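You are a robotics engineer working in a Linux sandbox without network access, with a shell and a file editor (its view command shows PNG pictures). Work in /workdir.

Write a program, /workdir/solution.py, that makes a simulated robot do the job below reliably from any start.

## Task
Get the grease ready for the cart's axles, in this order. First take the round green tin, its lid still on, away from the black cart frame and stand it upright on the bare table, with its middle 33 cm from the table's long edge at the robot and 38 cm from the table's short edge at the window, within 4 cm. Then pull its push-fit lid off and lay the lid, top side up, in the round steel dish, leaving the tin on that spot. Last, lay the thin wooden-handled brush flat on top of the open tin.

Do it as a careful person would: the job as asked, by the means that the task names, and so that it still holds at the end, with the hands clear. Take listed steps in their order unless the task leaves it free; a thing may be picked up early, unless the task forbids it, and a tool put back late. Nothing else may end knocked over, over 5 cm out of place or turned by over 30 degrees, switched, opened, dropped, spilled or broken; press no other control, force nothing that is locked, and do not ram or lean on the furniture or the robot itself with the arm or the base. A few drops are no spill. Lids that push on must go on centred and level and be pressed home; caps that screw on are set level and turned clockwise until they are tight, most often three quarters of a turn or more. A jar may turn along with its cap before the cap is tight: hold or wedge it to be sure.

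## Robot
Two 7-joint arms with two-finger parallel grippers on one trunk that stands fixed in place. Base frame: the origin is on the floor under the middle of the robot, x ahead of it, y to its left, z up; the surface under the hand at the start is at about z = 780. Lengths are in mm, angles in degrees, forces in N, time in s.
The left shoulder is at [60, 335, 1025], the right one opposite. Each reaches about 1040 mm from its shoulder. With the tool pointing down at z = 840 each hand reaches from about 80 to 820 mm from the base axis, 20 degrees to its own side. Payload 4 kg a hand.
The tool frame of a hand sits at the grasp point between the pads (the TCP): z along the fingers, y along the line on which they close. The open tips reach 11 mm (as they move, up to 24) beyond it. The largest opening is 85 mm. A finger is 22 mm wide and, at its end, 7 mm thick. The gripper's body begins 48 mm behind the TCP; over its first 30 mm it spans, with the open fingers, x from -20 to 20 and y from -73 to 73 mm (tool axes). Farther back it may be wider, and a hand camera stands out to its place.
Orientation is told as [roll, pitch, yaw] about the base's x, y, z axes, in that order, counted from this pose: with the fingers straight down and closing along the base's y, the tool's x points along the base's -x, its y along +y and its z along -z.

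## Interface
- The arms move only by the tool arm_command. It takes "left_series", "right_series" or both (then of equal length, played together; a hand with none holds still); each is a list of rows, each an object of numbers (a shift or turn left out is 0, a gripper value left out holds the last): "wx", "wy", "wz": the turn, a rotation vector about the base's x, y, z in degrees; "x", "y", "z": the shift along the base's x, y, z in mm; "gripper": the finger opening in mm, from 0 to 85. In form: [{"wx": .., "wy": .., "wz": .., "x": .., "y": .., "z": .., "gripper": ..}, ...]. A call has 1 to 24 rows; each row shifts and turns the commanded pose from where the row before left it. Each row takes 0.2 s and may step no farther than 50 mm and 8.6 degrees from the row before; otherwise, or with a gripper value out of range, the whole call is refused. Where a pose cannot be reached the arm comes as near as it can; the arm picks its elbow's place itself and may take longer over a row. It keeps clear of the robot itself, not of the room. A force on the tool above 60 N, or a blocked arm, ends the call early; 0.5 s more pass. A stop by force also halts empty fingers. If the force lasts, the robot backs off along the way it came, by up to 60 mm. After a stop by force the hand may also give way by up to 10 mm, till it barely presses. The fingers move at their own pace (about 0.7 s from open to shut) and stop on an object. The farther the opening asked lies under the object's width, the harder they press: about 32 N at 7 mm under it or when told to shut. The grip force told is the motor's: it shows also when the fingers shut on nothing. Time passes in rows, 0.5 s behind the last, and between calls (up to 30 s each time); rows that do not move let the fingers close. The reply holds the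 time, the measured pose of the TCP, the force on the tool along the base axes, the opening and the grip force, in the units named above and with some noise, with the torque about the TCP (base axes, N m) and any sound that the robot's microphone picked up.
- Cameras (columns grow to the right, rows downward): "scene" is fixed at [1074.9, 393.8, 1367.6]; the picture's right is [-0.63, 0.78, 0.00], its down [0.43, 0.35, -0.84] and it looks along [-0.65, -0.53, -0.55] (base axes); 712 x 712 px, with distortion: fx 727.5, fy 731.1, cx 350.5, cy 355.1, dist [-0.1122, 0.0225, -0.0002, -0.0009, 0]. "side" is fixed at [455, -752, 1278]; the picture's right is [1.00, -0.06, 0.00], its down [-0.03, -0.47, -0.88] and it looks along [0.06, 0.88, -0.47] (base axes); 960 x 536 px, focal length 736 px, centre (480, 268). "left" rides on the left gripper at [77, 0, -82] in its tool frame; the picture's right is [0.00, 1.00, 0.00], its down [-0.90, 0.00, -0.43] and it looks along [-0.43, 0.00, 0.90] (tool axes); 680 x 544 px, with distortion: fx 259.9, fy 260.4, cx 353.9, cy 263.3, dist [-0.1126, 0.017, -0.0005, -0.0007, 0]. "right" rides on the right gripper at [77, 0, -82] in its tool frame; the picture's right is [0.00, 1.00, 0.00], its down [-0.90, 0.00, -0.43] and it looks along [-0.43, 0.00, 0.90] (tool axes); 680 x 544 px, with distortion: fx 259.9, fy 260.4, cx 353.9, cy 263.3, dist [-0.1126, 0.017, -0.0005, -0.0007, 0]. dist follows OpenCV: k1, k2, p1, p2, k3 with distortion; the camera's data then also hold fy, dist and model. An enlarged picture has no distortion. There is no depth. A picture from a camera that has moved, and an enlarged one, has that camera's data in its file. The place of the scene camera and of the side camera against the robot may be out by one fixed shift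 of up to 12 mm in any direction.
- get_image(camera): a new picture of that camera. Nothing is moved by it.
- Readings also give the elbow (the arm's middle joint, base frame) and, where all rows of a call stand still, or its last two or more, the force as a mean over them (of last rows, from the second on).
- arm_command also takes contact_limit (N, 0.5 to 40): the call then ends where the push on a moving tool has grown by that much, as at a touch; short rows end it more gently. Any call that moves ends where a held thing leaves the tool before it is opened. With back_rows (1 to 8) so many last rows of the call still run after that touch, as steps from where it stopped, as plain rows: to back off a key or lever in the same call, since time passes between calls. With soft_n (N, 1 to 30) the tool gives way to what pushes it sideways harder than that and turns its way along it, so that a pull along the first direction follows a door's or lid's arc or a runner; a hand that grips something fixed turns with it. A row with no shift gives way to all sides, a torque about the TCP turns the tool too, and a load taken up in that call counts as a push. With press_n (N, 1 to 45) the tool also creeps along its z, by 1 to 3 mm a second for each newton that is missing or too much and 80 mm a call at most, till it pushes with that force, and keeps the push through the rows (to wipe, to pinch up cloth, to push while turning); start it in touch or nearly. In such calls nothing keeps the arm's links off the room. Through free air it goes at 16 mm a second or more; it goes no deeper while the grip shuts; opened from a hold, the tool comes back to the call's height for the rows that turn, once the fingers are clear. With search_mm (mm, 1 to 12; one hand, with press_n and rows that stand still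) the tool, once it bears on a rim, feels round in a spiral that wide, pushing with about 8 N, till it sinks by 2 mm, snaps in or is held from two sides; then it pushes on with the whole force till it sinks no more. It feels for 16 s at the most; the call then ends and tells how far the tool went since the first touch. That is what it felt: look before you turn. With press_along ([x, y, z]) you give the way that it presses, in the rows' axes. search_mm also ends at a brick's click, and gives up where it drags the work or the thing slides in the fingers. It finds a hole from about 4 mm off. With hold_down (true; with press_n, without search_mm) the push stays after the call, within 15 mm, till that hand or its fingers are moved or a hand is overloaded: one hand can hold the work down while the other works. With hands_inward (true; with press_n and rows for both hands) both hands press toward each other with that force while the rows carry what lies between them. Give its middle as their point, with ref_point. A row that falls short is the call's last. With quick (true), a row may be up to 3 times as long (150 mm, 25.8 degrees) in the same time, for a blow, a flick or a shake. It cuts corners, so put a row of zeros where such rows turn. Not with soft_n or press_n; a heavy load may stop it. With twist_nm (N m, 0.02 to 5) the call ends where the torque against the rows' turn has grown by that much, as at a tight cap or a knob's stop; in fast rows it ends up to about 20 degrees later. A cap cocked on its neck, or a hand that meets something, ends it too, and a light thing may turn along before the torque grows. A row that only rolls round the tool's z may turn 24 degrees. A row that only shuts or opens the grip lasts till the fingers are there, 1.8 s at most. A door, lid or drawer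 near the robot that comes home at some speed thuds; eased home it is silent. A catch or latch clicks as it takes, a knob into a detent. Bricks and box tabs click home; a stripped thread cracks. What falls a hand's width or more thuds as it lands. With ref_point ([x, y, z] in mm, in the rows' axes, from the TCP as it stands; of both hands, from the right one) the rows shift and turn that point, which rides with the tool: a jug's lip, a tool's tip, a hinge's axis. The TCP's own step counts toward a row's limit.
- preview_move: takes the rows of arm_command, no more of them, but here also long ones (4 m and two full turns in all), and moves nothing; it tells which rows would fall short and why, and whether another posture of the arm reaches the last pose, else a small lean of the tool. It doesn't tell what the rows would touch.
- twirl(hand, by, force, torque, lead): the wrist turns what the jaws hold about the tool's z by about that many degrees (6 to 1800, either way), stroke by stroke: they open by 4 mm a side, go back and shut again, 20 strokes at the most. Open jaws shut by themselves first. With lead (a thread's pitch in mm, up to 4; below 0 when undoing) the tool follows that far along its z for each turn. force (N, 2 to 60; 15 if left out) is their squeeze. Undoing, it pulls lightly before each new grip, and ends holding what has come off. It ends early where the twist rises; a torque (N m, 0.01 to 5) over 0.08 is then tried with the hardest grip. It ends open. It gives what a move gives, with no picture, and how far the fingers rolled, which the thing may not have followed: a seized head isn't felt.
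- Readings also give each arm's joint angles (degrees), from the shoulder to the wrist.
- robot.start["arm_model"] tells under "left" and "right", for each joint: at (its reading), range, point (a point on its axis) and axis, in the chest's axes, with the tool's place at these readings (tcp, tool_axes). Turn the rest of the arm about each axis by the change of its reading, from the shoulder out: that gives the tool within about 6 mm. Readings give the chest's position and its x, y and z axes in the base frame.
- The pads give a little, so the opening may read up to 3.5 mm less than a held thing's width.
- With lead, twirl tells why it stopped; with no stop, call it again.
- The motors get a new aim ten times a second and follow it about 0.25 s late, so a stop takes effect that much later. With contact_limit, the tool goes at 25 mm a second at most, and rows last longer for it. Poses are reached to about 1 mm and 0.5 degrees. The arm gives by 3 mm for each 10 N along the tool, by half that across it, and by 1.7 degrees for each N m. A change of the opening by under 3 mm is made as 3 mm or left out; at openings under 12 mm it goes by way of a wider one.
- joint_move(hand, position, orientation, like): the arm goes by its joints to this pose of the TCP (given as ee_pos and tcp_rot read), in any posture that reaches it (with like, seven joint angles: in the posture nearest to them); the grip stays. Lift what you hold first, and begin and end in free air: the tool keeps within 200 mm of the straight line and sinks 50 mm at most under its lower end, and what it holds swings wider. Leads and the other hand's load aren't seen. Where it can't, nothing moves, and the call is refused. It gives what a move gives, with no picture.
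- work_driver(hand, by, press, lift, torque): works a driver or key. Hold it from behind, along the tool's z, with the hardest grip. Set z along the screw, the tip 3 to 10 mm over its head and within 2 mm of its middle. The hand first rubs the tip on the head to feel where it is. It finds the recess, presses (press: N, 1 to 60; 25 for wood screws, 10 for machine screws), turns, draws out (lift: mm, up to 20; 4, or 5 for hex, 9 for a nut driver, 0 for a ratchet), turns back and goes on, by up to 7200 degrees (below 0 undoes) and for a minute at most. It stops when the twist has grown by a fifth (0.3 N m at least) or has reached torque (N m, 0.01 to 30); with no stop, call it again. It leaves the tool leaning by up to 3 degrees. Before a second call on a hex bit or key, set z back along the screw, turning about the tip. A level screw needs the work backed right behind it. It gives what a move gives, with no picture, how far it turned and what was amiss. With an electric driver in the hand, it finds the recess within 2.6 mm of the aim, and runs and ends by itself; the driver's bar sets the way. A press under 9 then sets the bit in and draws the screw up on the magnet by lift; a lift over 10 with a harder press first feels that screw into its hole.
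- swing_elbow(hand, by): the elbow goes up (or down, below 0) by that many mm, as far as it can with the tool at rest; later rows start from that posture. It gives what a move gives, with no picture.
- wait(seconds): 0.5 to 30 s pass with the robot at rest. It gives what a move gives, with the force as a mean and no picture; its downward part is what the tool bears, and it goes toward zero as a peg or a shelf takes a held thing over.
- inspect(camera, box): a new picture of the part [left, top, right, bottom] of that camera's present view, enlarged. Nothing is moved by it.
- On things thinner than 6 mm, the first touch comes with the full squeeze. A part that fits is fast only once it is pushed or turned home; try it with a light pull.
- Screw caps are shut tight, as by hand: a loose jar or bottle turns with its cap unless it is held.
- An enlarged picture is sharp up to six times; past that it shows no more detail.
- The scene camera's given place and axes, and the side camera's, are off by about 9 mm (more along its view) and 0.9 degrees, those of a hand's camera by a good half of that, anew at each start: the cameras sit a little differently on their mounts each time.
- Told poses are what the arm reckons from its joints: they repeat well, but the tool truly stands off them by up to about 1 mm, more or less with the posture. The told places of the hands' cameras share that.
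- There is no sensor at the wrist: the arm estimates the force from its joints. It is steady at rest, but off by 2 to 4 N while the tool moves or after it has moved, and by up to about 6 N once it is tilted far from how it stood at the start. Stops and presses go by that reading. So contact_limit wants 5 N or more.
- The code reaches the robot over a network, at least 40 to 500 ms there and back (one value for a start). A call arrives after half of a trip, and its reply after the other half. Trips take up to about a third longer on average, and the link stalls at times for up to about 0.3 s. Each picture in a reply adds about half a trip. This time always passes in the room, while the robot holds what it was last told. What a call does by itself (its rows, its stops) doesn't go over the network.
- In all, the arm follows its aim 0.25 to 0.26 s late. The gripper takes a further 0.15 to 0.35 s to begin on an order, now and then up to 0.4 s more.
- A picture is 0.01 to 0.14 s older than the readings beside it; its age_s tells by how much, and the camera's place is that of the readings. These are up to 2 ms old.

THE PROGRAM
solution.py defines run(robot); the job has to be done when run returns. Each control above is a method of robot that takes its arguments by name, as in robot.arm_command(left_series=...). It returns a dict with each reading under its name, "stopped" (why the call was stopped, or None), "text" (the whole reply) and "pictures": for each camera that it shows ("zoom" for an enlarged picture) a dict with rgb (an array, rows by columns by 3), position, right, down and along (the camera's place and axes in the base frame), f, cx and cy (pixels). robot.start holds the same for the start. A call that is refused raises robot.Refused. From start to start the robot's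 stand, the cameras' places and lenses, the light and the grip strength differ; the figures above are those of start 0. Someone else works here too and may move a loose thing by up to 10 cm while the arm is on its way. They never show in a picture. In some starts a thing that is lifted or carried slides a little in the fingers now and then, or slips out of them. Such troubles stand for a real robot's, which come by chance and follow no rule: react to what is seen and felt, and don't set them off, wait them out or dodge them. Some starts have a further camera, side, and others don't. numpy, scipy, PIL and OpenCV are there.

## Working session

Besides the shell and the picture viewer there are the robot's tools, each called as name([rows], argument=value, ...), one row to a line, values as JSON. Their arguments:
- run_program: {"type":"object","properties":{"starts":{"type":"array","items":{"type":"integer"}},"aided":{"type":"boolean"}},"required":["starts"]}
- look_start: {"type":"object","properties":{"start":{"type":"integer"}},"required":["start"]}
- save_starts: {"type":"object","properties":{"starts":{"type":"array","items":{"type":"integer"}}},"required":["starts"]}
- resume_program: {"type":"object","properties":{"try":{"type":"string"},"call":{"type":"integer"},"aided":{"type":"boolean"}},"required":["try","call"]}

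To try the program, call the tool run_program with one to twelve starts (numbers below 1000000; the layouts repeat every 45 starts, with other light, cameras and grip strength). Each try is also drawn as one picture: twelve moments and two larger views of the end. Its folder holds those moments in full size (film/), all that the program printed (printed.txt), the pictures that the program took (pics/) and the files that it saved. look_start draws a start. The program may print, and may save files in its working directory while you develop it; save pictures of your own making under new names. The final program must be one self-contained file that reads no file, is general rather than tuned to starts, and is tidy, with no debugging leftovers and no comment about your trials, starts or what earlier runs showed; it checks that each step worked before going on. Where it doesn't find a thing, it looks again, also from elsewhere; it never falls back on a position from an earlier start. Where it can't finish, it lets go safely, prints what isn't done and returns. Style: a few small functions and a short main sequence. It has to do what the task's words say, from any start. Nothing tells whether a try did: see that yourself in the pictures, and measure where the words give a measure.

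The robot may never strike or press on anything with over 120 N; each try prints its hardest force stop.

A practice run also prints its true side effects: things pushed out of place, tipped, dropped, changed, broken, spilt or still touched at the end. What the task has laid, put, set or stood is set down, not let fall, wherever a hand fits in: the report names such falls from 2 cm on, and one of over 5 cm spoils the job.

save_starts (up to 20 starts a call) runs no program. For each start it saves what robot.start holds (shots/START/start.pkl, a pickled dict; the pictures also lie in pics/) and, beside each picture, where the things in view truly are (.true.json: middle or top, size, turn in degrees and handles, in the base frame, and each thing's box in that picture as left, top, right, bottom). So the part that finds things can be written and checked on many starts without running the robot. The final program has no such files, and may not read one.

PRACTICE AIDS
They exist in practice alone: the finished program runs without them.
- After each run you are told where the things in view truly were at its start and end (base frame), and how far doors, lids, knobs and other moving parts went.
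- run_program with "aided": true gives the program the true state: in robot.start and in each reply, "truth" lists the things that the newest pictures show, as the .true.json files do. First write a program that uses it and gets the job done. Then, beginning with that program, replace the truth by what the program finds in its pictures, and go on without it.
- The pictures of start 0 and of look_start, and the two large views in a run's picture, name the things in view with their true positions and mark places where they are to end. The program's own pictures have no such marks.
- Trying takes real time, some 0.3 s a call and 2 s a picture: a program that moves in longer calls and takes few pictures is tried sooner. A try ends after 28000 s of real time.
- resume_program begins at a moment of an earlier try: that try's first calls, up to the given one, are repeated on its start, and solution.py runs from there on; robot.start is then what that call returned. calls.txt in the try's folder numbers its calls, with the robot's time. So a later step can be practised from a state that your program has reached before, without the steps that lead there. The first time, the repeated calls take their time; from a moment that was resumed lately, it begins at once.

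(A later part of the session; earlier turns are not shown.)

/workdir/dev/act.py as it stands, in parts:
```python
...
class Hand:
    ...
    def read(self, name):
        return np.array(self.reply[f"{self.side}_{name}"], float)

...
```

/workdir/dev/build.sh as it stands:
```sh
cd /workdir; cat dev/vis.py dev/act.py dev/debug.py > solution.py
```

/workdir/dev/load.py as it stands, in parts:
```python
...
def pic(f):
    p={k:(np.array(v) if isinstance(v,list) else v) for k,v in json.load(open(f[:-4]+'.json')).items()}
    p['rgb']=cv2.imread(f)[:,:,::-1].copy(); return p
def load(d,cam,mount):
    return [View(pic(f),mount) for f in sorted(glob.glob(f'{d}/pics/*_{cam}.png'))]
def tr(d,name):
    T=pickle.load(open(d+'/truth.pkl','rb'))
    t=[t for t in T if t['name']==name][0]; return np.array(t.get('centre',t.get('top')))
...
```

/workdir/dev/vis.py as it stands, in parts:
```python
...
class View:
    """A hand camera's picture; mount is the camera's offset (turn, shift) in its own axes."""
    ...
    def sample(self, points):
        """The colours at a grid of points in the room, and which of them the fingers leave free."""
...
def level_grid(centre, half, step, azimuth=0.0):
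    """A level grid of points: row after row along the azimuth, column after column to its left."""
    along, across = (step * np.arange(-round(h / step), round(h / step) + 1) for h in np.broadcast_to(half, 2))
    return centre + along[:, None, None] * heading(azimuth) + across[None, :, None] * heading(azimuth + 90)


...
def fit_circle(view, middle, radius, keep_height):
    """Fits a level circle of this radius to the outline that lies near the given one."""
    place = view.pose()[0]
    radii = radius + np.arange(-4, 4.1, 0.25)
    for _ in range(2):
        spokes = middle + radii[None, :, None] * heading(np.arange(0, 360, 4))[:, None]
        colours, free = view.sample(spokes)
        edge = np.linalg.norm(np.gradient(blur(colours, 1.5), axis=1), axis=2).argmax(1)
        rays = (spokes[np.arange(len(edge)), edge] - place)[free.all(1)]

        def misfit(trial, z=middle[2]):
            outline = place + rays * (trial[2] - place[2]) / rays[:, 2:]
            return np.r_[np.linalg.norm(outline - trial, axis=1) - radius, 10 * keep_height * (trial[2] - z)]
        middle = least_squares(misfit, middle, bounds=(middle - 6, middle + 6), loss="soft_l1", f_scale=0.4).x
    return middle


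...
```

```bash
cd /workdir && cat dev/act.py && cat dev/debug.py
```

```text
# ---------------------------------------------------------------- the hands

class Mishap(Exception):
    """A step did not work out; the text says what was seen or felt."""


def tool_turn(pose):
    """A pose is x, y, z, the azimuth of the camera's side, and the fingers' lean toward that side."""
    return Rotation.from_euler("ZYX", [pose[3], -pose[4], 180], degrees=True)


def finger_axis(pose):
    return tool_turn(pose).apply(UP)


def shifted(pose, shift):
    return np.r_[pose[:3] + shift, pose[3:]]


def raised_to(pose, z):
    return shifted(pose, max(z - pose[2], 0) * UP)


class Hand:
    """One arm with its gripper and camera. It keeps account of the pose that it was last told."""

    def __init__(self, robot, side):
        self.robot, self.side, self.reply = robot, side, robot.start
        self.mount = np.zeros(6)
        self.picked_at = None
        self.pose = np.array([0, 0, 0, 180, 0], float)
        self.take_pose_from_reading()

    def read(self, name):
        return np.array(self.reply[f"{self.side}_{name}"], float)

    def take_pose_from_reading(self):
        self.turn = Rotation.from_euler("xyz", self.read("tcp_rot"), degrees=True) * tool_turn([0, 0, 0, 180, 0])
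        azimuth, pitch, _ = self.turn.as_euler("ZYX", degrees=True)
        azimuth += 360 * round((self.pose[3] - azimuth) / 360)
        self.pose = np.r_[self.read("ee_pos"), azimuth, -pitch]

    def send(self, rows, **options):
        """Plays the rows; gives the reason if they were cut short."""
        for first in range(0, len(rows), 24):
            self.reply = self.robot.arm_command(**{f"{self.side}_series": rows[first:first + 24]}, **options)
            if self.reply["stopped"]:
                self.take_pose_from_reading()
                break
        return self.reply["stopped"]

    def rows_to(self, pose, step):
        start, way = self.pose, pose - self.pose
        count = int(max(np.linalg.norm(way[:3]) / step, np.linalg.norm(way[3:]) / 7)) + 1
        rows = []
        for k in range(1, count + 1):
            self.pose = start + way * k / count
            turn = (tool_turn(self.pose) * self.turn.inv()).as_rotvec(degrees=True)
            turn *= min(1, 8 / max(np.linalg.norm(turn), 1e-9))
            self.turn = Rotation.from_rotvec(turn, degrees=True) * self.turn
            rows.append(dict(zip(("x", "y", "z", "wx", "wy", "wz"), map(float, np.r_[way[:3] / count, turn]))))
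        return rows

    def move(self, *poses, step=35.0):
        """Goes through the poses in free air, and settles at the last."""
        stopped = self.send([row for pose in poses for row in self.rows_to(pose, step)] + [{}])
        if stopped:
            raise Mishap(f"the {self.side} arm {stopped}")
        off = self.read("ee_pos") - self.pose[:3]
        self.pose[:3] += off if np.linalg.norm(off) > 3 else off / 2

    def feel(self, pose, step):
        """Creeps toward the pose; tells whether a touch ended the move."""
        return bool(self.send(self.rows_to(pose, step), contact_limit=7))

    def travel(self, pose):
        """Goes to a pose, over the top of everything on the table unless it is near by."""
        if apart(pose, self.pose) < 30 and np.abs(pose[3:] - self.pose[3:]).max() < 15:
            self.move(pose)
        else:
            clear = TABLE_Z + (100 if self.holds() else 130)
            self.move(raised_to(self.pose, clear), raised_to(pose, clear), pose)

    def rise(self, height):
        self.move(shifted(self.pose, height * UP), step=20)

    def rest(self):
        self.travel(REST[self.side])

    def reaches(self, pose):
        shoulder = SHOULDER * (1, 1 if self.side == "left" else -1, 1)
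        return np.linalg.norm(pose[:3] - WRIST_TO_TCP * finger_axis(pose) - shoulder) < SHOULDER_TO_WRIST

    def grip(self, opening):
        """Sets the fingers, and gives the opening that they came to."""
        self.send([{"gripper": float(opening)}, {}, {}])
        return float(self.read("width"))

    def take(self, name, least, most):
        """Shuts the fingers on a thing, which has to have a width in this range."""
        width = self.grip(max(least - 12, 0))
        if not least < width < most:
            raise Mishap(f"the {name} was not caught: the fingers stopped at {width:.0f} mm")
        self.picked_at = self.pose

    def release(self):
        self.picked_at = None
        self.grip(min(self.read("width") + 20, 85))

    def holds(self):
        return self.picked_at is not None and self.read("gripper_force") > 5 and self.read("width") > 3

    def look(self):
        picture = self.robot.get_image(camera=self.side)["pictures"][self.side]
        return View(picture, self.mount, self.holds())

    def let_go(self):
        """Puts what the hand holds back where it was taken, and lifts the open hand clear."""
        with suppress(Mishap):
            self.move(self.pose)
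            if self.holds() and np.linalg.norm(self.pose - self.picked_at) > 10:
                self.travel(shifted(self.picked_at, 25 * UP))
                self.feel(shifted(self.picked_at, -10 * UP), step=2)
        self.release()
        self.send(self.rows_to(raised_to(self.pose, TABLE_Z + 130), 15))
        self.grip(85)


def lookouts(hand, near):
    """Poses to look from: first high above the given place, then those nearest to it."""
    yield np.r_[at_height(near, TABLE_Z + 200) - 50 * heading(hand.pose[3]), hand.pose[3:]]
    yield from sorted(LOOKOUTS[hand.side], key=lambda pose: apart(pose, near))


def home_in(hand, name, find, hover, guess, near=None):
    """Hovers at a thing until a fresh picture shows it where the hand expects it."""
    elsewhere, misses = lookouts(hand, guess if near is None else near), 0
    for _ in range(20):
        if guess is None:
            pose = next(elsewhere, None)
            if pose is None:
                break
            hand.travel(pose)
            guess = find(hand.look())
            continue
        aside = min(misses, 1) * (30 * UP + 35 * heading(hand.pose[3] + 90 * (-1) ** misses))
        hand.travel(shifted(hover(guess), aside))
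        found = find(hand.look())
        if found is not None and np.abs(hover(found) - hover(guess)).max() < 6:
            return found
        guess, misses = found, misses + (found is None)
    raise Mishap(f"the {name} was not found")


# ---------------------------------------------------------------- looking round

def survey(hand, find):
    """Calibrates the hand's camera from one lookout after another, until find succeeds with the views."""
    views = [View(hand.robot.start["pictures"][hand.side], hand.mount)]
    for lookout in LOOKOUTS[hand.side]:
        hand.travel(lookout)
        views.insert(0, hand.look())
        found = find(views) if len(views) > 4 and calibrate(views) else None
        if found is not None:
            return found
    raise Mishap(f"the {hand.side} camera did not show what was looked for")


def find_spot(views):
    """Where the tin is to stand, measured from the table's two edges, or None."""
    long_edge = find_edge(views, np.array([400, 330, TABLE_Z]), 180)
    short_edge = find_edge(views, np.array([520, 500, TABLE_Z]), 90)
    if long_edge is None or short_edge is None:
        return None
    normals, offsets = zip(long_edge, short_edge)
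    return at_height(np.linalg.solve(normals, np.subtract(offsets, (FROM_LONG_EDGE, FROM_SHORT_EDGE))), TIN_TOP_Z)


def find_tin_and_dish(views):
    tin, dish = (next((p for p in map(find, views) if p is not None), None) for find in (find_lid, find_dish))
    return None if tin is None or dish is None else (tin, dish)


# ---------------------------------------------------------------- the tin

def tin_grasp(top, azimuth):
    return np.r_[top - 5 * UP, azimuth, 35]


def take_tin(hand, top):
    """Grips the tin from above, from another side if a finger meets something."""
    for azimuth in CARRY_AZIMUTH[hand.side] + np.array([0, -35, 35, -70]):
        grasp = tin_grasp(top, azimuth)
        hand.travel(shifted(grasp, 45 * UP))
        if not hand.feel(grasp, step=5):
            return hand.take("tin", TIN_WIDTH - 5, LID_WIDTH + 3)
    raise Mishap("the fingers found no room round the tin")


def stand_tin(hand, find, spot, guess):
    """Carries the tin to the spot, unless it stands there."""
    def over(top):
        return shifted(tin_grasp(top, CARRY_AZIMUTH[hand.side]), 45 * UP)
    top = home_in(hand, "tin", find, over, guess)
    if np.linalg.norm(top - spot) < 20:
        return
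    take_tin(hand, top)
    lifted, above = shifted(hand.pose, 42 * UP), shifted(over(spot), -25 * UP)
    hand.move(lifted, raised_to(0.35 * lifted + 0.65 * above, lifted[2]), above, step=25)
    hand.feel(shifted(above, -32 * UP), step=2)
    hand.release()
    if np.linalg.norm(home_in(hand, "tin", find, over, spot) - spot) > 20:
        raise Mishap("the tin does not stand on its spot")


def hold_tin(right, top):
    """Grips the tin's body from the side, below the lid."""
    ahead = heading(HOLD_AZIMUTH)
    for short in (0, 3, 6):
        hold = np.r_[at_height(top, TABLE_Z + 17.5) - (16 + short) * ahead, HOLD_AZIMUTH, 65]
        right.move(shifted(hold, 45 * UP - 45 * ahead))
        blocked = right.feel(shifted(hold, 4 * UP - 45 * ahead), step=5)
        seen = find_lid(right.look(), [TIN_TOP_Z])
        if blocked or seen is None or apart(seen, top) > 5:
            raise Mishap("the tin is no longer where it stood")
        right.move(shifted(hold, -30 * ahead), hold, step=10)
        if TIN_WIDTH - 5 < right.grip(55) < TIN_WIDTH + 0.5:
            return
        right.grip(85)
        right.move(shifted(hold, -45 * ahead), step=10)
    raise Mishap("the tin's body was not caught")


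# ---------------------------------------------------------------- the lid

def lid_grasp(top):
    return np.r_[top + 5.5 * UP + 4.5 * heading(HOLD_AZIMUTH), HOLD_AZIMUTH + 360, -15]


def lid_hover(top):
    return shifted(lid_grasp(raised_to(top, TIN_TOP_Z)), 50 * UP - 40 * heading(HOLD_AZIMUTH))


def pull_apart(left, right):
    """Pulls the lid up in short steps while the other hand keeps the tin down on the table."""
    start = np.array([left.read("ee_pos")[2], right.read("ee_pos")[2]])
    pushed, down = 0.0, 2.0
    for _ in range(20):
        left.reply = right.reply = left.robot.arm_command(left_series=[{"z": 2.0}], right_series=[{"z": -down}])
        pushed += down
        lid_up, tin_up = np.array([left.read("ee_pos")[2], right.read("ee_pos")[2]]) - start
        if left.reply["stopped"] or lid_up - tin_up > 8:
            break
        down = float(np.clip(tin_up + 2.5, 0, 6)) if lid_up - tin_up < 4 else 0.0
    if left.reply["stopped"]:
        right.take_pose_from_reading()
    else:
        right.send([{"z": pushed / 2}] * 2)
    left.take_pose_from_reading()


def pull_lid(left, right, top):
    """Leaves the lid in the left hand and the open tin on the table."""
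    ahead, grasp = heading(HOLD_AZIMUTH), lid_grasp(top)
    hold_tin(right, top)
    left.travel(shifted(grasp, 40 * ahead - 110 * finger_axis(grasp)))
    left.move(shifted(grasp, -30 * finger_axis(grasp)))
    left.feel(grasp, step=5)
    left.take("lid", LID_WIDTH - 5, LID_WIDTH + 3)
    pull_apart(left, right)
    left.move(shifted(left.pose, 12 * UP), shifted(left.pose, 25 * UP + 80 * ahead), step=20)
    right.release()
    right.move(shifted(right.pose, 3 * UP - 55 * ahead), step=15)


def pick_up_lid(left, top):
    grasp = lid_grasp(top)
    left.move(shifted(lid_hover(top), 40 * heading(HOLD_AZIMUTH)))
    left.feel(shifted(grasp, -8 * UP), step=2.5)
    left.rise(5.5)
    left.take("lid", LID_WIDTH - 5, LID_WIDTH + 3)


def lid_in_dish(view):
    lid, rim = find_lid(view), find_dish(view)
    return lid is not None and rim is not None and apart(lid, rim) < 25 and lid[2] < rim[2]


def lay_lid(left, dish):
    rim = home_in(left, "dish", find_dish, lid_hover, dish)
    low = lid_grasp(rim - 4 * UP)
    left.move(shifted(low, 40 * UP), low, step=15)
    left.feel(shifted(low, -30 * UP), step=2)
    left.release()
    left.rise(90)
    if not lid_in_dish(left.look()):
        raise Mishap("the lid is not in the dish")


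def move_lid(left, right, spot, dish):
    """Brings the lid into the dish: off the tin, or from wherever it has come to lie."""
    right.travel(shifted(tin_grasp(spot, HOLD_AZIMUTH), 55 * UP))
    view = right.look()
    top = find_open_tin(view)
    if top is None:
        top = find_lid(view, [TIN_TOP_Z])
        if top is None or apart(top, spot) > 25:
            right.rest()
            stand_tin(left, find_lid, spot, spot)
            left.rest()
            raise Mishap("the tin had left its spot")
        pull_lid(left, right, top)
    right.rest()
    if not left.holds():
        top = home_in(left, "lid", find_lid, lid_hover, None, near=(spot + dish) / 2)
        if lid_in_dish(left.look()):
            return
        pick_up_lid(left, top)
    lay_lid(left, dish)


# ---------------------------------------------------------------- the brush

def brush_pose(underside, azimuth):
    """The pose that has the lower corners of the finger tips at this point."""
    return np.r_[underside + 24.3 * UP - 9 * heading(azimuth), azimuth, 45]


def brush_grasp(hand, brush):
    """The grasp of the brush's middle, as square to it as the arm's reach allows."""
    for skew in (0, 10, -10, 20, -20, 30, -30, 45, -45):
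        grasp = brush_pose(brush[:3] - BRUSH_HEIGHT * UP, (brush[3] - 210) % 180 + 210 + skew)
        if hand.reaches(grasp):
            return grasp
    raise Mishap("the brush is out of reach")


def take_brush(left, near):
    def over(brush):
        grasp = brush_grasp(left, brush)
        return shifted(grasp, -90 * finger_axis(grasp))
    left.travel(LOOKOUTS["left"][2])
    brush = home_in(left, "brush", lambda view: find_brush(view, TABLE_Z + 11), over, None, near)
    grasp = brush_grasp(left, brush)
    left.grip(40)
    left.move(shifted(grasp, 35 * UP))
    left.feel(shifted(grasp, -10 * UP), step=2)
    left.rise(1)
    left.take("brush", 8, 18)
    left.rise(50)


def lay_brush(left, spot):
    def laid(tin):
        return brush_pose(at_height(tin, TIN_TOP_Z), BRUSH_AZIMUTH)

    def before(tin):
        return shifted(laid(tin), 25 * UP - 95 * heading(BRUSH_AZIMUTH))
    take_brush(left, LOOKOUTS["left"][2])
    left.move(before(spot), step=25)
    tin = home_in(left, "open tin", find_open_tin, before, spot)
    if apart(tin, spot) > 28:
        left.let_go()
        stand_tin(left, find_open_tin, spot, tin)
        raise Mishap("the tin had left its spot")
    left.move(shifted(laid(tin), 25 * UP), shifted(laid(tin), 6 * UP), step=15)
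    left.feel(shifted(laid(tin), -4 * UP), step=1)
    left.release()
    left.rise(40)
    left.grip(85)
    left.move(shifted(laid(tin), -90 * finger_axis(laid(tin))))
    brush = find_brush(left.look(), TIN_TOP_Z + BRUSH_HEIGHT - 1)
    if brush is None or apart(brush, tin) > 20:
        raise Mishap("the brush does not lie on the tin")


# ---------------------------------------------------------------- the job

def persist(hands, step, *arguments):
    """Runs a step, and after a mishap lets go and begins it afresh."""
    for tries_left in range(4, -1, -1):
        try:
            return step(*arguments)
        except Mishap as why:
            if not tries_left:
                raise
            print("Trying again:", why)
            for hand in hands:
                hand.let_go()


def run(robot):
    left, right = Hand(robot, "left"), Hand(robot, "right")
    to_do = ["stand the tin on its spot", "lay the lid in the dish", "lay the brush on the tin"]
    try:
        spot = survey(left, find_spot)
        left.rest()
        tin, dish = survey(right, find_tin_and_dish)
        persist([right], stand_tin, right, find_lid, spot, tin)
        to_do.pop(0)
        persist([left, right], move_lid, left, right, spot, dish)
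        to_do.pop(0)
        persist([left], lay_brush, left, spot)
    except (Mishap, robot.Refused) as why:
        print(f"Not done: {'; '.join(to_do)} ({why})")
        left.let_go()
        right.let_go()
    with suppress(Mishap):
        left.rest()


# ---- dev logging
import time as _time
_LOG = open('log.txt', 'w')
def _log(*a):
    print(*a, file=_LOG); _LOG.flush()
np.set_printoptions(precision=1, suppress=True, linewidth=200)
_TRUTH = {}
def _note(r):
    for t in r.get('truth', []) or []:
        _TRUTH[t['name']] = t
class _Spy:
    def __init__(s, robot): s._r = robot; s.start = robot.start; s.Refused = robot.Refused; s.n = 0; _note(robot.start)
    def __getattr__(s, name):
        def call(**kw):
            r = getattr(s._r, name)(**kw); s.n += 1; _note(r)
            if name == 'arm_command':
                for h in ('left', 'right'):
                    if h + '_series' in kw:
                        extra = [l for l in r['text'].split('\n') if not l.startswith(('left', 'right', 'chest', 'time'))]
                        _log(s.n, 't%.0f' % r['time'], h[0].upper(), len(kw[h + '_series']), 'feel' if 'contact_limit' in kw else '', np.array(r[h + '_ee_pos']), np.array(r[h + '_tcp_rot']), 'F', np.array(r[h + '_ft_force']), 'w', r[h + '_width'], r[h + '_gripper_force'], *[e[:90] for e in extra])
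            else:
                _log(s.n, name, kw.get('camera'), *['%s %s y%.0f t%.0f' % (t['name'].replace('grease ', '').replace('steel parts ', ''), t['centre'], t['yaw'], t['tilt']) for t in r.get('truth', []) or [] if t['name'].startswith(('grease', 'steel parts'))])
            return r
        return call
def _wrap(name):
    f = globals()[name]
    def g(*a, **k):
        DBG.clear(); t = _time.process_time(); r = f(*a, **k)
        _log('   ', name, r if name != 'calibrate' else (r, a[0][0].mount), ['%.2f' % np.max(d) for d in DBG], '%.1fs' % (_time.process_time() - t))
        return r
    globals()[name] = g
for _n in ('find_lid', 'find_dish', 'find_open_tin', 'find_brush', 'find_spot', 'calibrate'):
    _wrap(_n)
_seen_brush = find_brush
def _true_brush(view, z):
    _seen_brush(view, z)
    t = _TRUTH['grease brush']
    return np.r_[t['centre'][:2], z, t['yaw']]
_run = run
def run(robot):
    if TRUE_BRUSH and 'truth' in robot.start: globals()['find_brush'] = _true_brush
    _run(_Spy(robot))
TRUE_BRUSH = True
```

```bash
cd /workdir && cat dev/load.py dev/t_all.py dev/t_b3.py dev/nth.py dev/sheet.py dev/lg.sh; ls runs/010_start3 runs/010_start3/pics | head -60
```

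```text
import glob,json,cv2,numpy as np,pickle,os
from vis import *
def pic(f):
    p={k:(np.array(v) if isinstance(v,list) else v) for k,v in json.load(open(f[:-4]+'.json')).items()}
    p['rgb']=cv2.imread(f)[:,:,::-1].copy(); return p
def load(d,cam,mount):
    return [View(pic(f),mount) for f in sorted(glob.glob(f'{d}/pics/*_{cam}.png'))]
def tr(d,name):
    T=pickle.load(open(d+'/truth.pkl','rb'))
    t=[t for t in T if t['name']==name][0]; return np.array(t.get('centre',t.get('top')))
import re
def logged(d):
    """Views of a run with a log: (call, view, truth dict)"""
    L=open(d+'/log.txt').read().split('\n')
    fs=[f for f in sorted(glob.glob(d+'/pics/*.png')) if not f.split('/')[-1].startswith('000')]
    mounts={'left':np.zeros(6),'right':np.zeros(6)}; hold={'L':False,'R':False}; out=[]; T={}; cam='left'
    for l in L:
        w=l.split()
        if len(w)>2 and w[1]=='get_image':
            cam=w[2]; T={}
            for n,c,y in re.findall(r'(tin lid|tin|brush|dish) \[([^]]*)\] y(-?\d+)',l): T[n]=np.r_[eval(c),float(y)]
            f=fs[len(out)]; v=View(pic(f),mounts[cam],hold[cam[0].upper()]); v.file=f; v.cam=cam
            out.append((int(w[0]),v,T))
        elif len(w)>2 and w[2] in 'LR' and ' w ' in l:
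            hold[w[2]]=3<float(l.split(' w ')[1].split()[0])<80
        elif w and w[0]=='calibrate':
            mounts[cam][:]=eval(re.search(r'array\((\[.*?\])\)',l).group(1))
    return out
from load import *
import sys,vis
from multiprocessing import Pool
cv2.setNumThreads(1)
np.set_printoptions(precision=1,suppress=True,linewidth=220,floatmode='fixed')
what=sys.argv[1]
M=pickle.load(open('dev/mounts.pkl','rb'))
def items(d):
    if os.path.exists(d+'/log.txt'):
        R=logged(d); t0=[T['tin'] for _,_,T in R if 'tin' in T]
        if not t0: return
        for n,v,T in R:
            T.setdefault('dish',t0[0]+(-83,159,0,0)); yield v,T
    else:
        for cam in ('left','right'):
            for f,v in zip(sorted(glob.glob(f'{d}/pics/*_{cam}.png')),load(d,cam,M[d,cam])):
                v.file=f; yield v,{'tin':tr(d,'grease tin'),'tin lid':tr(d,'grease tin lid'),'dish':tr(d,'steel parts dish')}
def job(d):
    out=[]
    for v,T in items(d):
        DBG.clear()
        if what=='dish': p=find_dish(v); t=at_height(T['dish'],830)
        if what=='lid':
            p=find_lid(v); t=T['tin lid'][:3]+(0,0,4.5) if 'tin lid' in T else None
            if v.holding: continue
        if what=='open':
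            p=find_open_tin(v); t=None
            if 'tin' in T and ('tin lid' not in T or apart(T['tin'],T['tin lid'])>50): t=T['tin'][:3]+(0,0,16)
        vis_=0; dist=0
        if t is not None:
            r={'dish':74,'lid':37,'open':33}[what]
            vis_=v.sample(t+r*heading(np.arange(0,360,10.))[None])[1].mean(); c=v.pose()[0]; dist=apart(c,t)/(c[2]-t[2])
        ok=p is not None and t is not None and apart(p,t)<30
        out.append((v.file,float(DBG[-1]),ok,p is not None,vis_,dist,(p-t) if ok else p))
    return out
dirs=[d for g in sys.argv[2:] for d in sorted(glob.glob('runs/'+g))]
R=sum(Pool(2).map(job,dirs),[])
good=[r for r in R if r[4]>0.85 and r[5]<0.8]
print(what,'well visible',len(good),'found',sum(r[2] for r in good),'scores',np.percentile([r[1] for r in good],[0,5,25,50])*100)
for r in good:
    if not r[2] or r[1]<0.6: print('  weak',r[0][5:],'%.2f vis %.2f slant %.2f'%(r[1],r[4],r[5]),r[6])
E=np.array([r[6] for r in good if r[2] and r[5]<0.5]); print(' err mean',E.mean(0),'max',np.abs(E).max(0))
fp=[r for r in R if r[3] and not r[2]]; print(' false',len(fp),'of',len(R),'; best score where unseen',np.sort([r[1] for r in R if r[4]<0.3 or r[5]>2])[-5:]*100)
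for r in fp[:12]: print('  false',r[0][5:],'%.2f vis %.2f slant %.2f'%(r[1],r[4],r[5]),r[6])
from load import *
import sys
from multiprocessing import Pool
cv2.setNumThreads(1)
np.set_printoptions(precision=1,suppress=True,linewidth=220,floatmode='fixed')
M=pickle.load(open('dev/mounts.pkl','rb'))
def job(d):
    VL=load(d,'left',M[d,'left']); VR=load(d,'right',M[d,'right'])
    T=at_height(tr(d,'grease brush'),795)
    out=[]; ims=[]
    for v in (VL[3],VL[4],VL[5],VR[3]):
        m,h=v.field(795); true=0; false=(0,0,m)
        for az in range(0,360,5):
            g=level_grid(m,h,2.0,az); s=brush_scores(*v.sample(g),2.0)
            near=np.linalg.norm(g-T,axis=2)<30
            if abs(az-90)<=15: true=max(true,(s*near).max()); s=s*~near
            if s.max()>false[0]: false=(s.max(),az,g[peak(s)].copy())
        out.append('%.2f/%.2f'%(true,false[0]))
        c,f=v.sample(level_grid(false[2],(110,40),1.0,false[1])); im=np.ascontiguousarray(c.transpose(1,0,2)[...,::-1].astype(np.uint8))
        cv2.putText(im,out[-1],(2,12),0,0.4,(0,255,255),1); ims.append(im)
    return d[-3:]+' '+' '.join(out),np.hstack(ims)
R=Pool(2).map(job,sorted(glob.glob('runs/008_*')))
print('\n'.join(r[0] for r in R)); cv2.imwrite('t1.png',np.vstack([r[1] for r in R]))
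# picture file of the n-th logged call
import re,glob
def pics(d):
    ns=[int(l.split()[0]) for l in open(d+'/log.txt') if 'get_image' in l]
    fs=[f for f in sorted(glob.glob(d+'/pics/*.png')) if not f.split('/')[-1].startswith('000')]
    return dict(zip(ns,fs))
import sys,cv2,numpy as np
def sheet(files,out,cols=3,w=560,h=448,gamma=1):
    ims=[]
    for f in files:
        im=cv2.imread(f) if isinstance(f,str) else f
        sc=min(w/im.shape[1],h/im.shape[0]); r=cv2.resize(im,None,fx=sc,fy=sc,interpolation=cv2.INTER_AREA)
        if gamma!=1: r=(255*(r/255.)**gamma).astype(np.uint8)
        c=np.zeros((h,w,3),np.uint8); c[:r.shape[0],:r.shape[1]]=r[:h,:w]
        if isinstance(f,str): cv2.putText(c,f.replace('runs/','').replace('pics/','')[-34:],(5,15),0,0.45,(0,255,255),1)
        ims.append(c)
    while len(ims)%cols: ims.append(ims[0]*0)
    cv2.imwrite(out,np.vstack([np.hstack(ims[i:i+cols]) for i in range(0,len(ims),cols)]))
if __name__=='__main__': sheet(sys.argv[2:],sys.argv[1])
# usage: lg.sh dir from to
sed -E 's/stopped in row ([0-9]+) \([a-z]+ hand\): the force on the tool changed.*/TOUCH\1/; s/ +/ /g; s/\[ /[/g; s/\.0([],])/\1/g' runs/$1/log.txt | awk -v a=$2 -v b=$3 '{ if ($1 ~ /^[0-9]+$/) n=$1; if (n>=a && n<=b) print }' | cut -c1-${4:-170}
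runs/010_start3:
calls.txt
film
film.png
log.txt
pics
printed.txt
solution.py

runs/010_start3/pics:
000_left.json
000_left.png
000_right.json
000_right.png
000_scene.json
000_scene.png
000_side.json
000_side.png
002_left.json
002_left.png
005_left.json
005_left.png
007_left.json
007_left.png
010_left.json
010_left.png
014_right.json
014_right.png
016_right.json
016_right.png
019_right.json
019_right.png
021_right.json
021_right.png
025_right.json
025_right.png
036_right.json
036_right.png
038_right.json
038_right.png
063_left.json
063_left.png
066_left.json
066_left.png
068_left.json
068_left.png
074_left.json
074_left.png
077_left.json
077_left.png
081_left.json
081_left.png
092_left.json
092_left.png
100_left.json
100_left.png
```

View /workdir/start0/pics/000_scene.png

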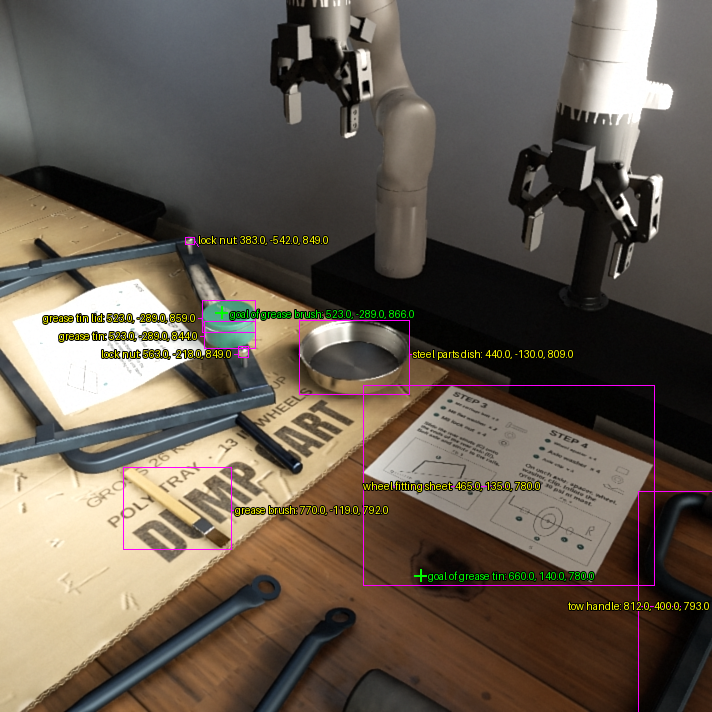

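```bash
cd /workdir && export OMP_NUM_THREADS=1 OPENBLAS_NUM_THREADS=1 && sed -e 's/^fp=/for r in good:\n    if r[2] and r[5]<0.5 and (abs(r[6][2])>3 or np.hypot(*r[6][:2])>2.5): print("  off",r[0][5:],"%.2f vis %.2f slant %.2f"%(r[1],r[4],r[5]),r[6])\nfp=/' dev/t_all.py > dev/t_all2.py && timeout 550 python3 dev/t_all2.py lid '008*' '010*' '009*'
```

```text
lid well visible 81 found 81 scores [83.6 88.5 92.5 95.3]
 err mean [ 1.0 -0.3 -2.4] max [ 6.9  3.1 17.5]
  off 008_start0/pics/002_right.png 0.96 vis 1.00 slant 0.34 [ 0.8 -2.0 -5.5]
  off 008_start1/pics/000_right.png 0.90 vis 1.00 slant 0.48 [ 3.2 -0.1 -5.5]
  off 008_start1/pics/002_right.png 0.92 vis 1.00 slant 0.09 [ 1.0  0.2 -5.5]
  off 008_start10/pics/000_right.png 0.92 vis 1.00 slant 0.50 [  6.9  -0.4 -17.5]
  off 008_start10/pics/002_right.png 0.96 vis 1.00 slant 0.34 [  1.5  -1.9 -11.5]
  off 008_start10/pics/009_right.png 0.97 vis 1.00 slant 0.11 [-0.0  0.1 -3.7]
  off 008_start12/pics/002_right.png 0.96 vis 0.92 slant 0.29 [ 1.6 -0.3 -3.2]
  off 008_start14/pics/004_right.png 0.96 vis 1.00 slant 0.44 [-0.3 -2.4 -4.2]
  off 008_start16/pics/000_right.png 0.92 vis 1.00 slant 0.48 [ 2.8  0.4 -5.5]
  off 008_start2/pics/002_right.png 0.95 vis 0.92 slant 0.28 [ 3.3  1.8 -5.5]
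  off 008_start2/pics/004_right.png 0.95 vis 1.00 slant 0.29 [2.7 2.5 0.5]
  off 008_start4/pics/002_right.png 0.95 vis 1.00 slant 0.27 [ 1.8 -0.4 -5.5]
  off 008_start4/pics/004_right.png 0.96 vis 1.00 slant 0.47 [-0.2 -2.4 -3.8]
  off 008_start7/pics/002_right.png 0.96 vis 0.92 slant 0.26 [ 2.1  1.0 -3.3]
  off 010_start5/pics/014_right.png 0.97 vis 1.00 slant 0.33 [ 1.4 -0.8 -5.5]
  off 010_start6/pics/014_right.png 0.93 vis 1.00 slant 0.08 [ 1.4  0.0 -5.5]
  off 010_start6/pics/107_left.png 0.90 vis 1.00 slant 0.14 [ 2.1  0.0 -4.3]
  off 010_start6/pics/110_left.png 0.84 vis 1.00 slant 0.41 [ 2.9 -1.0 -5.0]
  off 010_start6/pics/111_left.png 0.84 vis 1.00 slant 0.41 [ 3.0 -1.1 -5.2]
  off 010_start6/pics/122_left.png 0.92 vis 1.00 slant 0.25 [ 1.6  0.1 -4.5]
  off 010_start6/pics/124_left.png 0.89 vis 1.00 slant 0.41 [ 2.5 -1.1 -4.3]
  off 010_start6/pics/125_left.png 0.89 vis 1.00 slant 0.41 [ 2.2 -1.0 -3.4]
  off 010_start6/pics/137_left.png 0.92 vis 1.00 slant 0.24 [ 1.9  0.0 -3.2]
  off 010_start6/pics/139_left.png 0.89 vis 1.00 slant 0.41 [ 2.8 -0.5 -3.0]
  off 010_start6/pics/140_left.png 0.88 vis 1.00 slant 0.41 [ 2.6 -0.3 -2.7]
  off 010_start9/pics/014_right.png 0.96 vis 0.94 slant 0.26 [ 1.2 -0.4 -5.5]
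  off 010_start9/pics/019_right.png 0.96 vis 1.00 slant 0.35 [-0.8 -2.0 -3.9]
  off 009_start3/pics/019_right.png 0.96 vis 1.00 slant 0.34 [ 0.5 -3.1 -5.5]
 false 3 of 260 ; best score where unseen [52.7 53.1 54.9 55.3 55.8]
  false 008_start15/pics/018_left.png 0.66 vis 1.00 slant 1.40 [ 521.4 -258.9  881.4]
  false 008_start4/pics/000_left.png 0.69 vis 1.00 slant 1.48 [ 508.8 -203.7  885.5]
  false 009_start3/pics/070_left.png 0.66 vis 1.00 slant 1.15 [480.1  -4.1 869.3]
```

```bash
cd /workdir && export OMP_NUM_THREADS=1 OPENBLAS_NUM_THREADS=1 && cat > dev/v_lid.py <<'E'
from load import *
M=pickle.load(open('dev/mounts.pkl','rb'))
ims=[]
for d,n in (('008_start10',0),('008_start10',2),('008_start10',9),('008_start1',2),('008_start2',2),('008_start14',4),('008_start0',2),('008_start4',2)):
    d='runs/'+d; v=View(pic(f'{d}/pics/{n:03d}_right.png'),M[d,'right'])
    t=tr(d,'grease tin lid')+(0,0,4.5)
    c,f=v.sample(level_grid(t,55,0.4)); im=np.ascontiguousarray(c[...,::-1].astype(np.uint8))
    h=im.shape[0]//2
    for a in range(0,360,30): cv2.circle(im,(int(h+36.4/0.4*np.cos(np.radians(a))),int(h+36.4/0.4*np.sin(np.radians(a)))),1,(0,0,255),-1)
    ims.append(im)
cv2.imwrite('t1.png',np.vstack([np.hstack(ims[:4]),np.hstack(ims[4:])]))
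E
python3 dev/v_lid.py
```

```text
(no output)
```

View /workdir/t1.png

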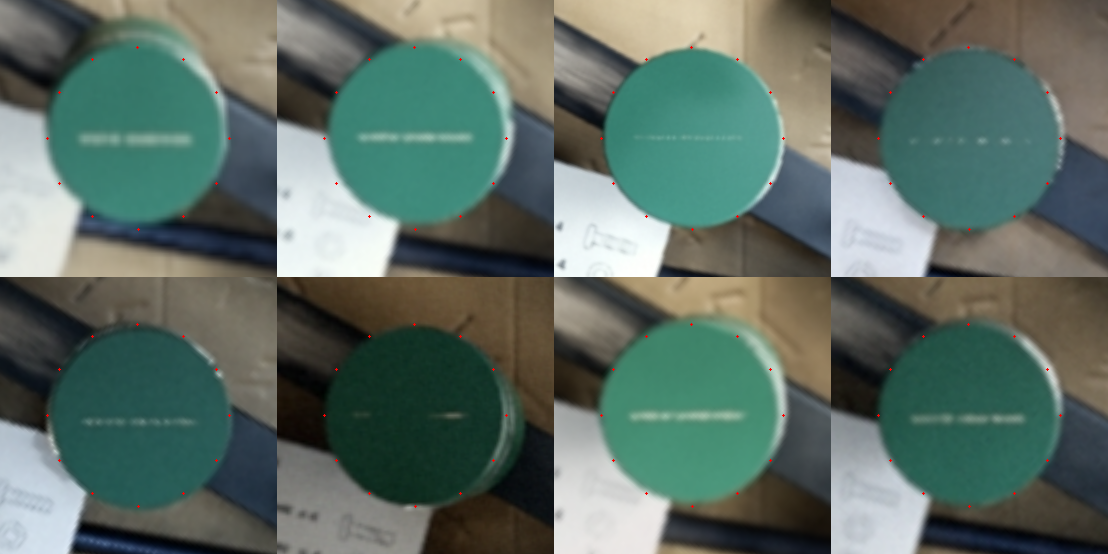

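```bash
cd /workdir && export OMP_NUM_THREADS=1 OPENBLAS_NUM_THREADS=1 && python3 - <<'E'
s=open('dev/vis.py').read()
s=s.replace("""    radii = radius + np.arange(-4, 4.1, 0.25)
    for _ in range(2):""","""    radii, play = radius + np.arange(-4, 4.1, 0.25), np.array([6, 6, 15])
    for _ in range(3):""")
s=s.replace("bounds=(middle - 6, middle + 6), loss","bounds=(middle - play, middle + play), loss")
open('dev/vis.py','w').write(s)
E
timeout 550 python3 dev/t_all2.py lid '008*' '010*' '009*'
```

```text
lid well visible 81 found 81 scores [83.6 88.5 92.5 95.3]
 err mean [ 0.5  0.1 -0.7] max [ 7.2  4.3 11.5]
  off 008_start1/pics/000_right.png 0.90 vis 1.00 slant 0.48 [-7.2  1.3 11.5]
  off 008_start10/pics/009_right.png 0.97 vis 1.00 slant 0.11 [-0.0  0.0 -3.9]
  off 008_start12/pics/002_right.png 0.96 vis 0.92 slant 0.29 [ 1.6 -0.3 -3.1]
  off 008_start14/pics/004_right.png 0.96 vis 1.00 slant 0.44 [-0.3 -2.4 -4.2]
  off 008_start15/pics/002_right.png 0.95 vis 1.00 slant 0.31 [-2.2  1.1  4.1]
  off 008_start2/pics/002_right.png 0.95 vis 0.92 slant 0.28 [ 2.2  1.3 -2.2]
  off 008_start2/pics/004_right.png 0.95 vis 1.00 slant 0.29 [2.9 3.1 2.4]
  off 008_start4/pics/004_right.png 0.96 vis 1.00 slant 0.47 [-0.2 -2.4 -3.7]
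  off 008_start7/pics/002_right.png 0.96 vis 0.92 slant 0.26 [ 2.0  1.0 -3.2]
  off 008_start7/pics/004_right.png 0.95 vis 1.00 slant 0.29 [1.6 2.1 2.4]
  off 008_start8/pics/004_right.png 0.95 vis 1.00 slant 0.44 [-0.7  4.3  4.3]
  off 010_start6/pics/107_left.png 0.90 vis 1.00 slant 0.14 [ 2.1 -0.0 -4.4]
  off 010_start6/pics/110_left.png 0.84 vis 1.00 slant 0.41 [ 3.0 -1.0 -4.9]
  off 010_start6/pics/111_left.png 0.84 vis 1.00 slant 0.41 [ 3.0 -1.1 -5.3]
  off 010_start6/pics/122_left.png 0.92 vis 1.00 slant 0.25 [ 1.6  0.1 -4.4]
  off 010_start6/pics/124_left.png 0.89 vis 1.00 slant 0.41 [ 2.6 -1.2 -4.6]
  off 010_start6/pics/125_left.png 0.89 vis 1.00 slant 0.41 [ 2.2 -0.9 -3.4]
  off 010_start6/pics/137_left.png 0.92 vis 1.00 slant 0.24 [ 1.9  0.1 -3.2]
  off 010_start6/pics/139_left.png 0.89 vis 1.00 slant 0.41 [ 2.8 -0.5 -3.0]
  off 010_start6/pics/140_left.png 0.88 vis 1.00 slant 0.41 [ 2.5 -0.4 -2.8]
  off 010_start9/pics/014_right.png 0.96 vis 0.94 slant 0.26 [-1.3  0.9  3.6]
  off 010_start9/pics/019_right.png 0.96 vis 1.00 slant 0.35 [-0.7 -2.0 -3.7]
  off 009_start3/pics/019_right.png 0.96 vis 1.00 slant 0.34 [-0.1  1.3  3.0]
 false 6 of 260 ; best score where unseen [52.7 53.1 54.9 55.3 55.8]
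  false 008_start15/pics/000_left.png 0.69 vis 1.00 slant 1.53 [ 508.4 -257.4  882.8]
  false 008_start16/pics/000_left.png 0.85 vis 1.00 slant 1.40 [ 463.2 -209.0  882.7]
  false 008_start4/pics/000_left.png 0.69 vis 1.00 slant 1.48 [ 507.6 -201.8  886.9]
  false 008_start8/pics/020_left.png 0.65 vis 1.00 slant 1.56 [ 585.8 -208.0  883.3]
  false 010_start9/pics/007_left.png 0.77 vis 1.00 slant 1.60 [ 538.9 -211.4  878.4]
  false 009_start3/pics/070_left.png 0.66 vis 1.00 slant 1.15 [480.2  -4.2 869.3]
```

```bash
cd /workdir && sh dev/build.sh && python3 -c "import ast;ast.parse(open('solution.py').read())" && echo ok
```

```text
ok
```

run_program(starts=[5,6,11,13], aided=true)

```text
start 5: the program ran to its end; ended at 139 s after 93 calls; force stops 0; side effects: none; picture: runs/011_start5/film.png
truly, at the start (base frame, mm): grease tin middle [523.0, -289.0, 844.0], turned 90.0 degrees; assembly table right end top [660.0, 140.0, 780.0], turned 90.0 degrees; grease brush middle [770.0, -119.0, 792.0], turned 90.0 degrees; grease tin lid middle [523.0, -289.0, 859.0], turned 90.0 degrees; lock nut middle [563.0, -218.0, 849.0], turned 90.0 degrees; steel parts dish middle [440.0, -130.0, 809.0], turned 90.0 degrees; wheel fitting sheet middle [465.0, 135.0, 780.0], its own corners [[583.0, 1.0, 780.0], [563.0, 284.0, 780.0], [347.0, 269.0, 780.0], [367.0, -14.0, 780.0]], 100% lying open; instruction leaflet middle [616.0, -468.0, 797.0], its own corners [[681.0, -634.0, 790.0], [757.0, -361.0, 788.0], [551.0, -302.0, 806.0], [475.0, -576.0, 801.0]], 100% lying open; lock nut middle [383.0, -542.0, 849.0], turned 90.0 degrees; rear axle assembly middle [668.0, -471.0, 798.0], turned 80.0 degrees
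truly, at the end (base frame, mm): grease tin middle [662.0, 143.0, 798.0], turned 90.0 degrees; assembly table right end top [660.0, 140.0, 780.0], turned 90.0 degrees; grease brush middle [770.0, -119.0, 792.0], turned 90.0 degrees; grease tin lid middle [662.0, 143.0, 813.0], turned 90.0 degrees; wheel fitting sheet middle [465.0, 135.0, 780.0], its own corners [[583.0, 1.0, 780.0], [563.0, 284.0, 780.0], [347.0, 269.0, 780.0], [367.0, -14.0, 780.0]], 100% lying open; tow handle middle [812.0, 400.0, 793.0], turned 90.0 degrees; left rear strut middle [874.0, 119.0, 785.0], turned 123.0 degrees; rubber mallet middle [950.0, 245.0, 809.0], turned -177.0 degrees; right rear strut middle [895.0, 34.0, 785.0], turned -122.0 degrees; steel parts dish middle [440.0, -130.0, 809.0], turned 90.0 degrees; lock nut middle [563.0, -218.0, 849.0], turned 90.0 degrees
Trying again: the tin is no longer where it stood
Trying again: the tin is no longer where it stood
Trying again: the tin is no longer where it stood
Trying again: the tin is no longer where it stood
Not done: lay the lid in the dish; lay the brush on the tin (the tin is no longer where it stood)

start 6: the program ran to its end; ended at 159 s after 78 calls; force stops 0; side effects: none; picture: runs/011_start6/film.png
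truly, at the start (base frame, mm): grease tin middle [472.0, -240.0, 844.0], turned 90.0 degrees; assembly table right end top [610.0, 190.0, 780.0], turned 90.0 degrees; grease brush middle [720.0, -70.0, 792.0], turned 90.0 degrees; grease tin lid middle [472.0, -240.0, 859.0], turned 90.0 degrees; lock nut middle [512.0, -168.0, 849.0], turned 90.0 degrees; steel parts dish middle [390.0, -80.0, 809.0], turned 90.0 degrees; wheel fitting sheet middle [415.0, 185.0, 780.0], its own corners [[533.0, 51.0, 780.0], [513.0, 334.0, 780.0], [297.0, 319.0, 780.0], [317.0, 36.0, 780.0]], 100% lying open; lock nut middle [333.0, -492.0, 849.0], turned 90.0 degrees; instruction leaflet middle [566.0, -418.0, 797.0], its own corners [[630.0, -584.0, 790.0], [707.0, -311.0, 788.0], [501.0, -253.0, 806.0], [424.0, -526.0, 801.0]], 100% lying open; rear axle assembly middle [618.0, -422.0, 798.0], turned 80.0 degrees
truly, at the end (base frame, mm): grease tin middle [614.0, 191.0, 798.0], turned 89.0 degrees; assembly table right end top [610.0, 190.0, 780.0], turned 90.0 degrees; grease brush middle [614.0, 191.0, 819.0], turned 110.0 degrees; instruction leaflet middle [566.0, -418.0, 797.0], its own corners [[630.0, -584.0, 790.0], [707.0, -311.0, 788.0], [501.0, -253.0, 806.0], [424.0, -526.0, 801.0]], 100% lying open; lock nut middle [512.0, -168.0, 849.0], turned 90.0 degrees; rear axle assembly middle [618.0, -422.0, 798.0], turned 80.0 degrees; tow handle middle [763.0, 450.0, 793.0], turned 90.0 degrees; rubber mallet middle [900.0, 295.0, 809.0], turned -177.0 degrees; lock nut middle [333.0, -492.0, 849.0], turned 90.0 degrees; cart chassis middle [723.0, -499.0, 857.0], turned 90.0 degrees; wheel fitting sheet middle [415.0, 185.0, 780.0], its own corners [[533.0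, 51.0, 780.0], [513.0, 334.0, 780.0], [297.0, 319.0, 780.0], [317.0, 36.0, 780.0]], 100% lying open; grease tin lid middle [392.0, -80.0, 807.0], turned 88.0 degrees; steel parts dish middle [390.0, -80.0, 809.0], turned 90.0 degrees; left rear strut middle [824.0, 169.0, 785.0], turned 123.0 degrees; flattened carton middle [668.0, -615.0, 784.0], turned 90.0 degrees; tie bar middle [904.0, -597.0, 904.0], turned to 0.0 degrees (shut 0.0, open 30.0)
truly, parts that move: tie bar turns from 0 (shut) to 30 (open) degrees: 0 at the start, 0 to 0 on the way, 0 at the end

start 11: the program ran to its end; ended at 149 s after 93 calls; force stops 0; side effects: none; picture: runs/011_start11/film.png
truly, at the start (base frame, mm): grease tin middle [473.0, -240.0, 844.0], turned 90.0 degrees; assembly table right end top [610.0, 190.0, 780.0], turned 90.0 degrees; grease brush middle [720.0, -69.0, 792.0], turned 90.0 degrees; grease tin lid middle [473.0, -240.0, 859.0], turned 90.0 degrees; lock nut middle [513.0, -168.0, 849.0], turned 90.0 degrees; wheel fitting sheet middle [415.0, 185.0, 780.0], its own corners [[533.0, 51.0, 780.0], [513.0, 334.0, 780.0], [297.0, 319.0, 780.0], [317.0, 36.0, 780.0]], 100% lying open; instruction leaflet middle [566.0, -418.0, 797.0], its own corners [[631.0, -584.0, 790.0], [707.0, -311.0, 788.0], [501.0, -253.0, 806.0], [425.0, -526.0, 801.0]], 100% lying open; lock nut middle [333.0, -492.0, 849.0], turned 90.0 degrees; steel parts dish middle [390.0, -80.0, 809.0], turned 90.0 degrees; rear axle assembly middle [618.0, -421.0, 798.0], turned 80.0 degrees
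truly, at the end (base frame, mm): grease tin middle [608.0, 192.0, 798.0], turned 90.0 degrees; assembly table right end top [610.0, 190.0, 780.0], turned 90.0 degrees; grease brush middle [720.0, -69.0, 792.0], turned 90.0 degrees; grease tin lid middle [608.0, 192.0, 813.0], turned 90.0 degrees; wheel fitting sheet middle [415.0, 185.0, 780.0], its own corners [[533.0, 51.0, 780.0], [513.0, 334.0, 780.0], [297.0, 319.0, 780.0], [317.0, 36.0, 780.0]], 100% lying open; tow handle middle [762.0, 450.0, 793.0], turned 90.0 degrees; left rear strut middle [824.0, 169.0, 785.0], turned 123.0 degrees; rubber mallet middle [900.0, 295.0, 809.0], turned -177.0 degrees; right rear strut middle [845.0, 84.0, 785.0], turned -122.0 degrees; steel parts dish middle [390.0, -80.0, 809.0], turned 90.0 degrees; lock nut middle [513.0, -168.0, 849.0], turned 90.0 degrees
Trying again: the tin is no longer where it stood
Trying again: the tin is no longer where it stood
Trying again: the tin is no longer where it stood
Trying again: the tin is no longer where it stood
Not done: lay the lid in the dish; lay the brush on the tin (the tin is no longer where it stood)

start 13: the program ran to its end; ended at 144 s after 93 calls; force stops 0; side effects: none; picture: runs/011_start13/film.png
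truly, at the start (base frame, mm): grease tin middle [573.0, -239.0, 844.0], turned 90.0 degrees; assembly table right end top [710.0, 190.0, 780.0], turned 90.0 degrees; grease brush middle [820.0, -69.0, 792.0], turned 90.0 degrees; grease tin lid middle [573.0, -239.0, 859.0], turned 90.0 degrees; wheel fitting sheet middle [515.0, 185.0, 780.0], its own corners [[633.0, 51.0, 780.0], [613.0, 334.0, 780.0], [397.0, 319.0, 780.0], [417.0, 36.0, 780.0]], 100% lying open; lock nut middle [613.0, -168.0, 849.0], turned 90.0 degrees; lock nut middle [433.0, -492.0, 849.0], turned 90.0 degrees; steel parts dish middle [490.0, -80.0, 809.0], turned 90.0 degrees; instruction leaflet middle [666.0, -418.0, 797.0], its own corners [[731.0, -584.0, 790.0], [807.0, -311.0, 788.0], [601.0, -252.0, 806.0], [525.0, -526.0, 801.0]], 100% lying open; rear axle assembly middle [718.0, -421.0, 798.0], turned 80.0 degrees; tow handle middle [862.0, 450.0, 793.0], turned 90.0 degrees
truly, at the end (base frame, mm): grease tin middle [709.0, 190.0, 798.0], turned 89.0 degrees; assembly table right end top [710.0, 190.0, 780.0], turned 90.0 degrees; grease brush middle [820.0, -69.0, 792.0], turned 90.0 degrees; grease tin lid middle [709.0, 190.0, 813.0], turned 89.0 degrees; wheel fitting sheet middle [515.0, 185.0, 780.0], its own corners [[633.0, 51.0, 780.0], [613.0, 334.0, 780.0], [397.0, 319.0, 780.0], [417.0, 36.0, 780.0]], 100% lying open; left rear strut middle [924.0, 169.0, 785.0], turned 123.0 degrees; tow handle middle [862.0, 450.0, 793.0], turned 90.0 degrees; rubber mallet middle [1000.0, 295.0, 809.0], turned -177.0 degrees; right rear strut middle [945.0, 84.0, 785.0], turned -122.0 degrees; steel parts dish middle [490.0, -80.0, 809.0], turned 90.0 degrees; lock nut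 middle [613.0, -168.0, 849.0], turned 90.0 degrees
Trying again: the tin is no longer where it stood
Trying again: the tin is no longer where it stood
Trying again: the tin is no longer where it stood
Trying again: the tin is no longer where it stood
Not done: lay the lid in the dish; lay the brush on the tin (the tin is no longer where it stood)
```

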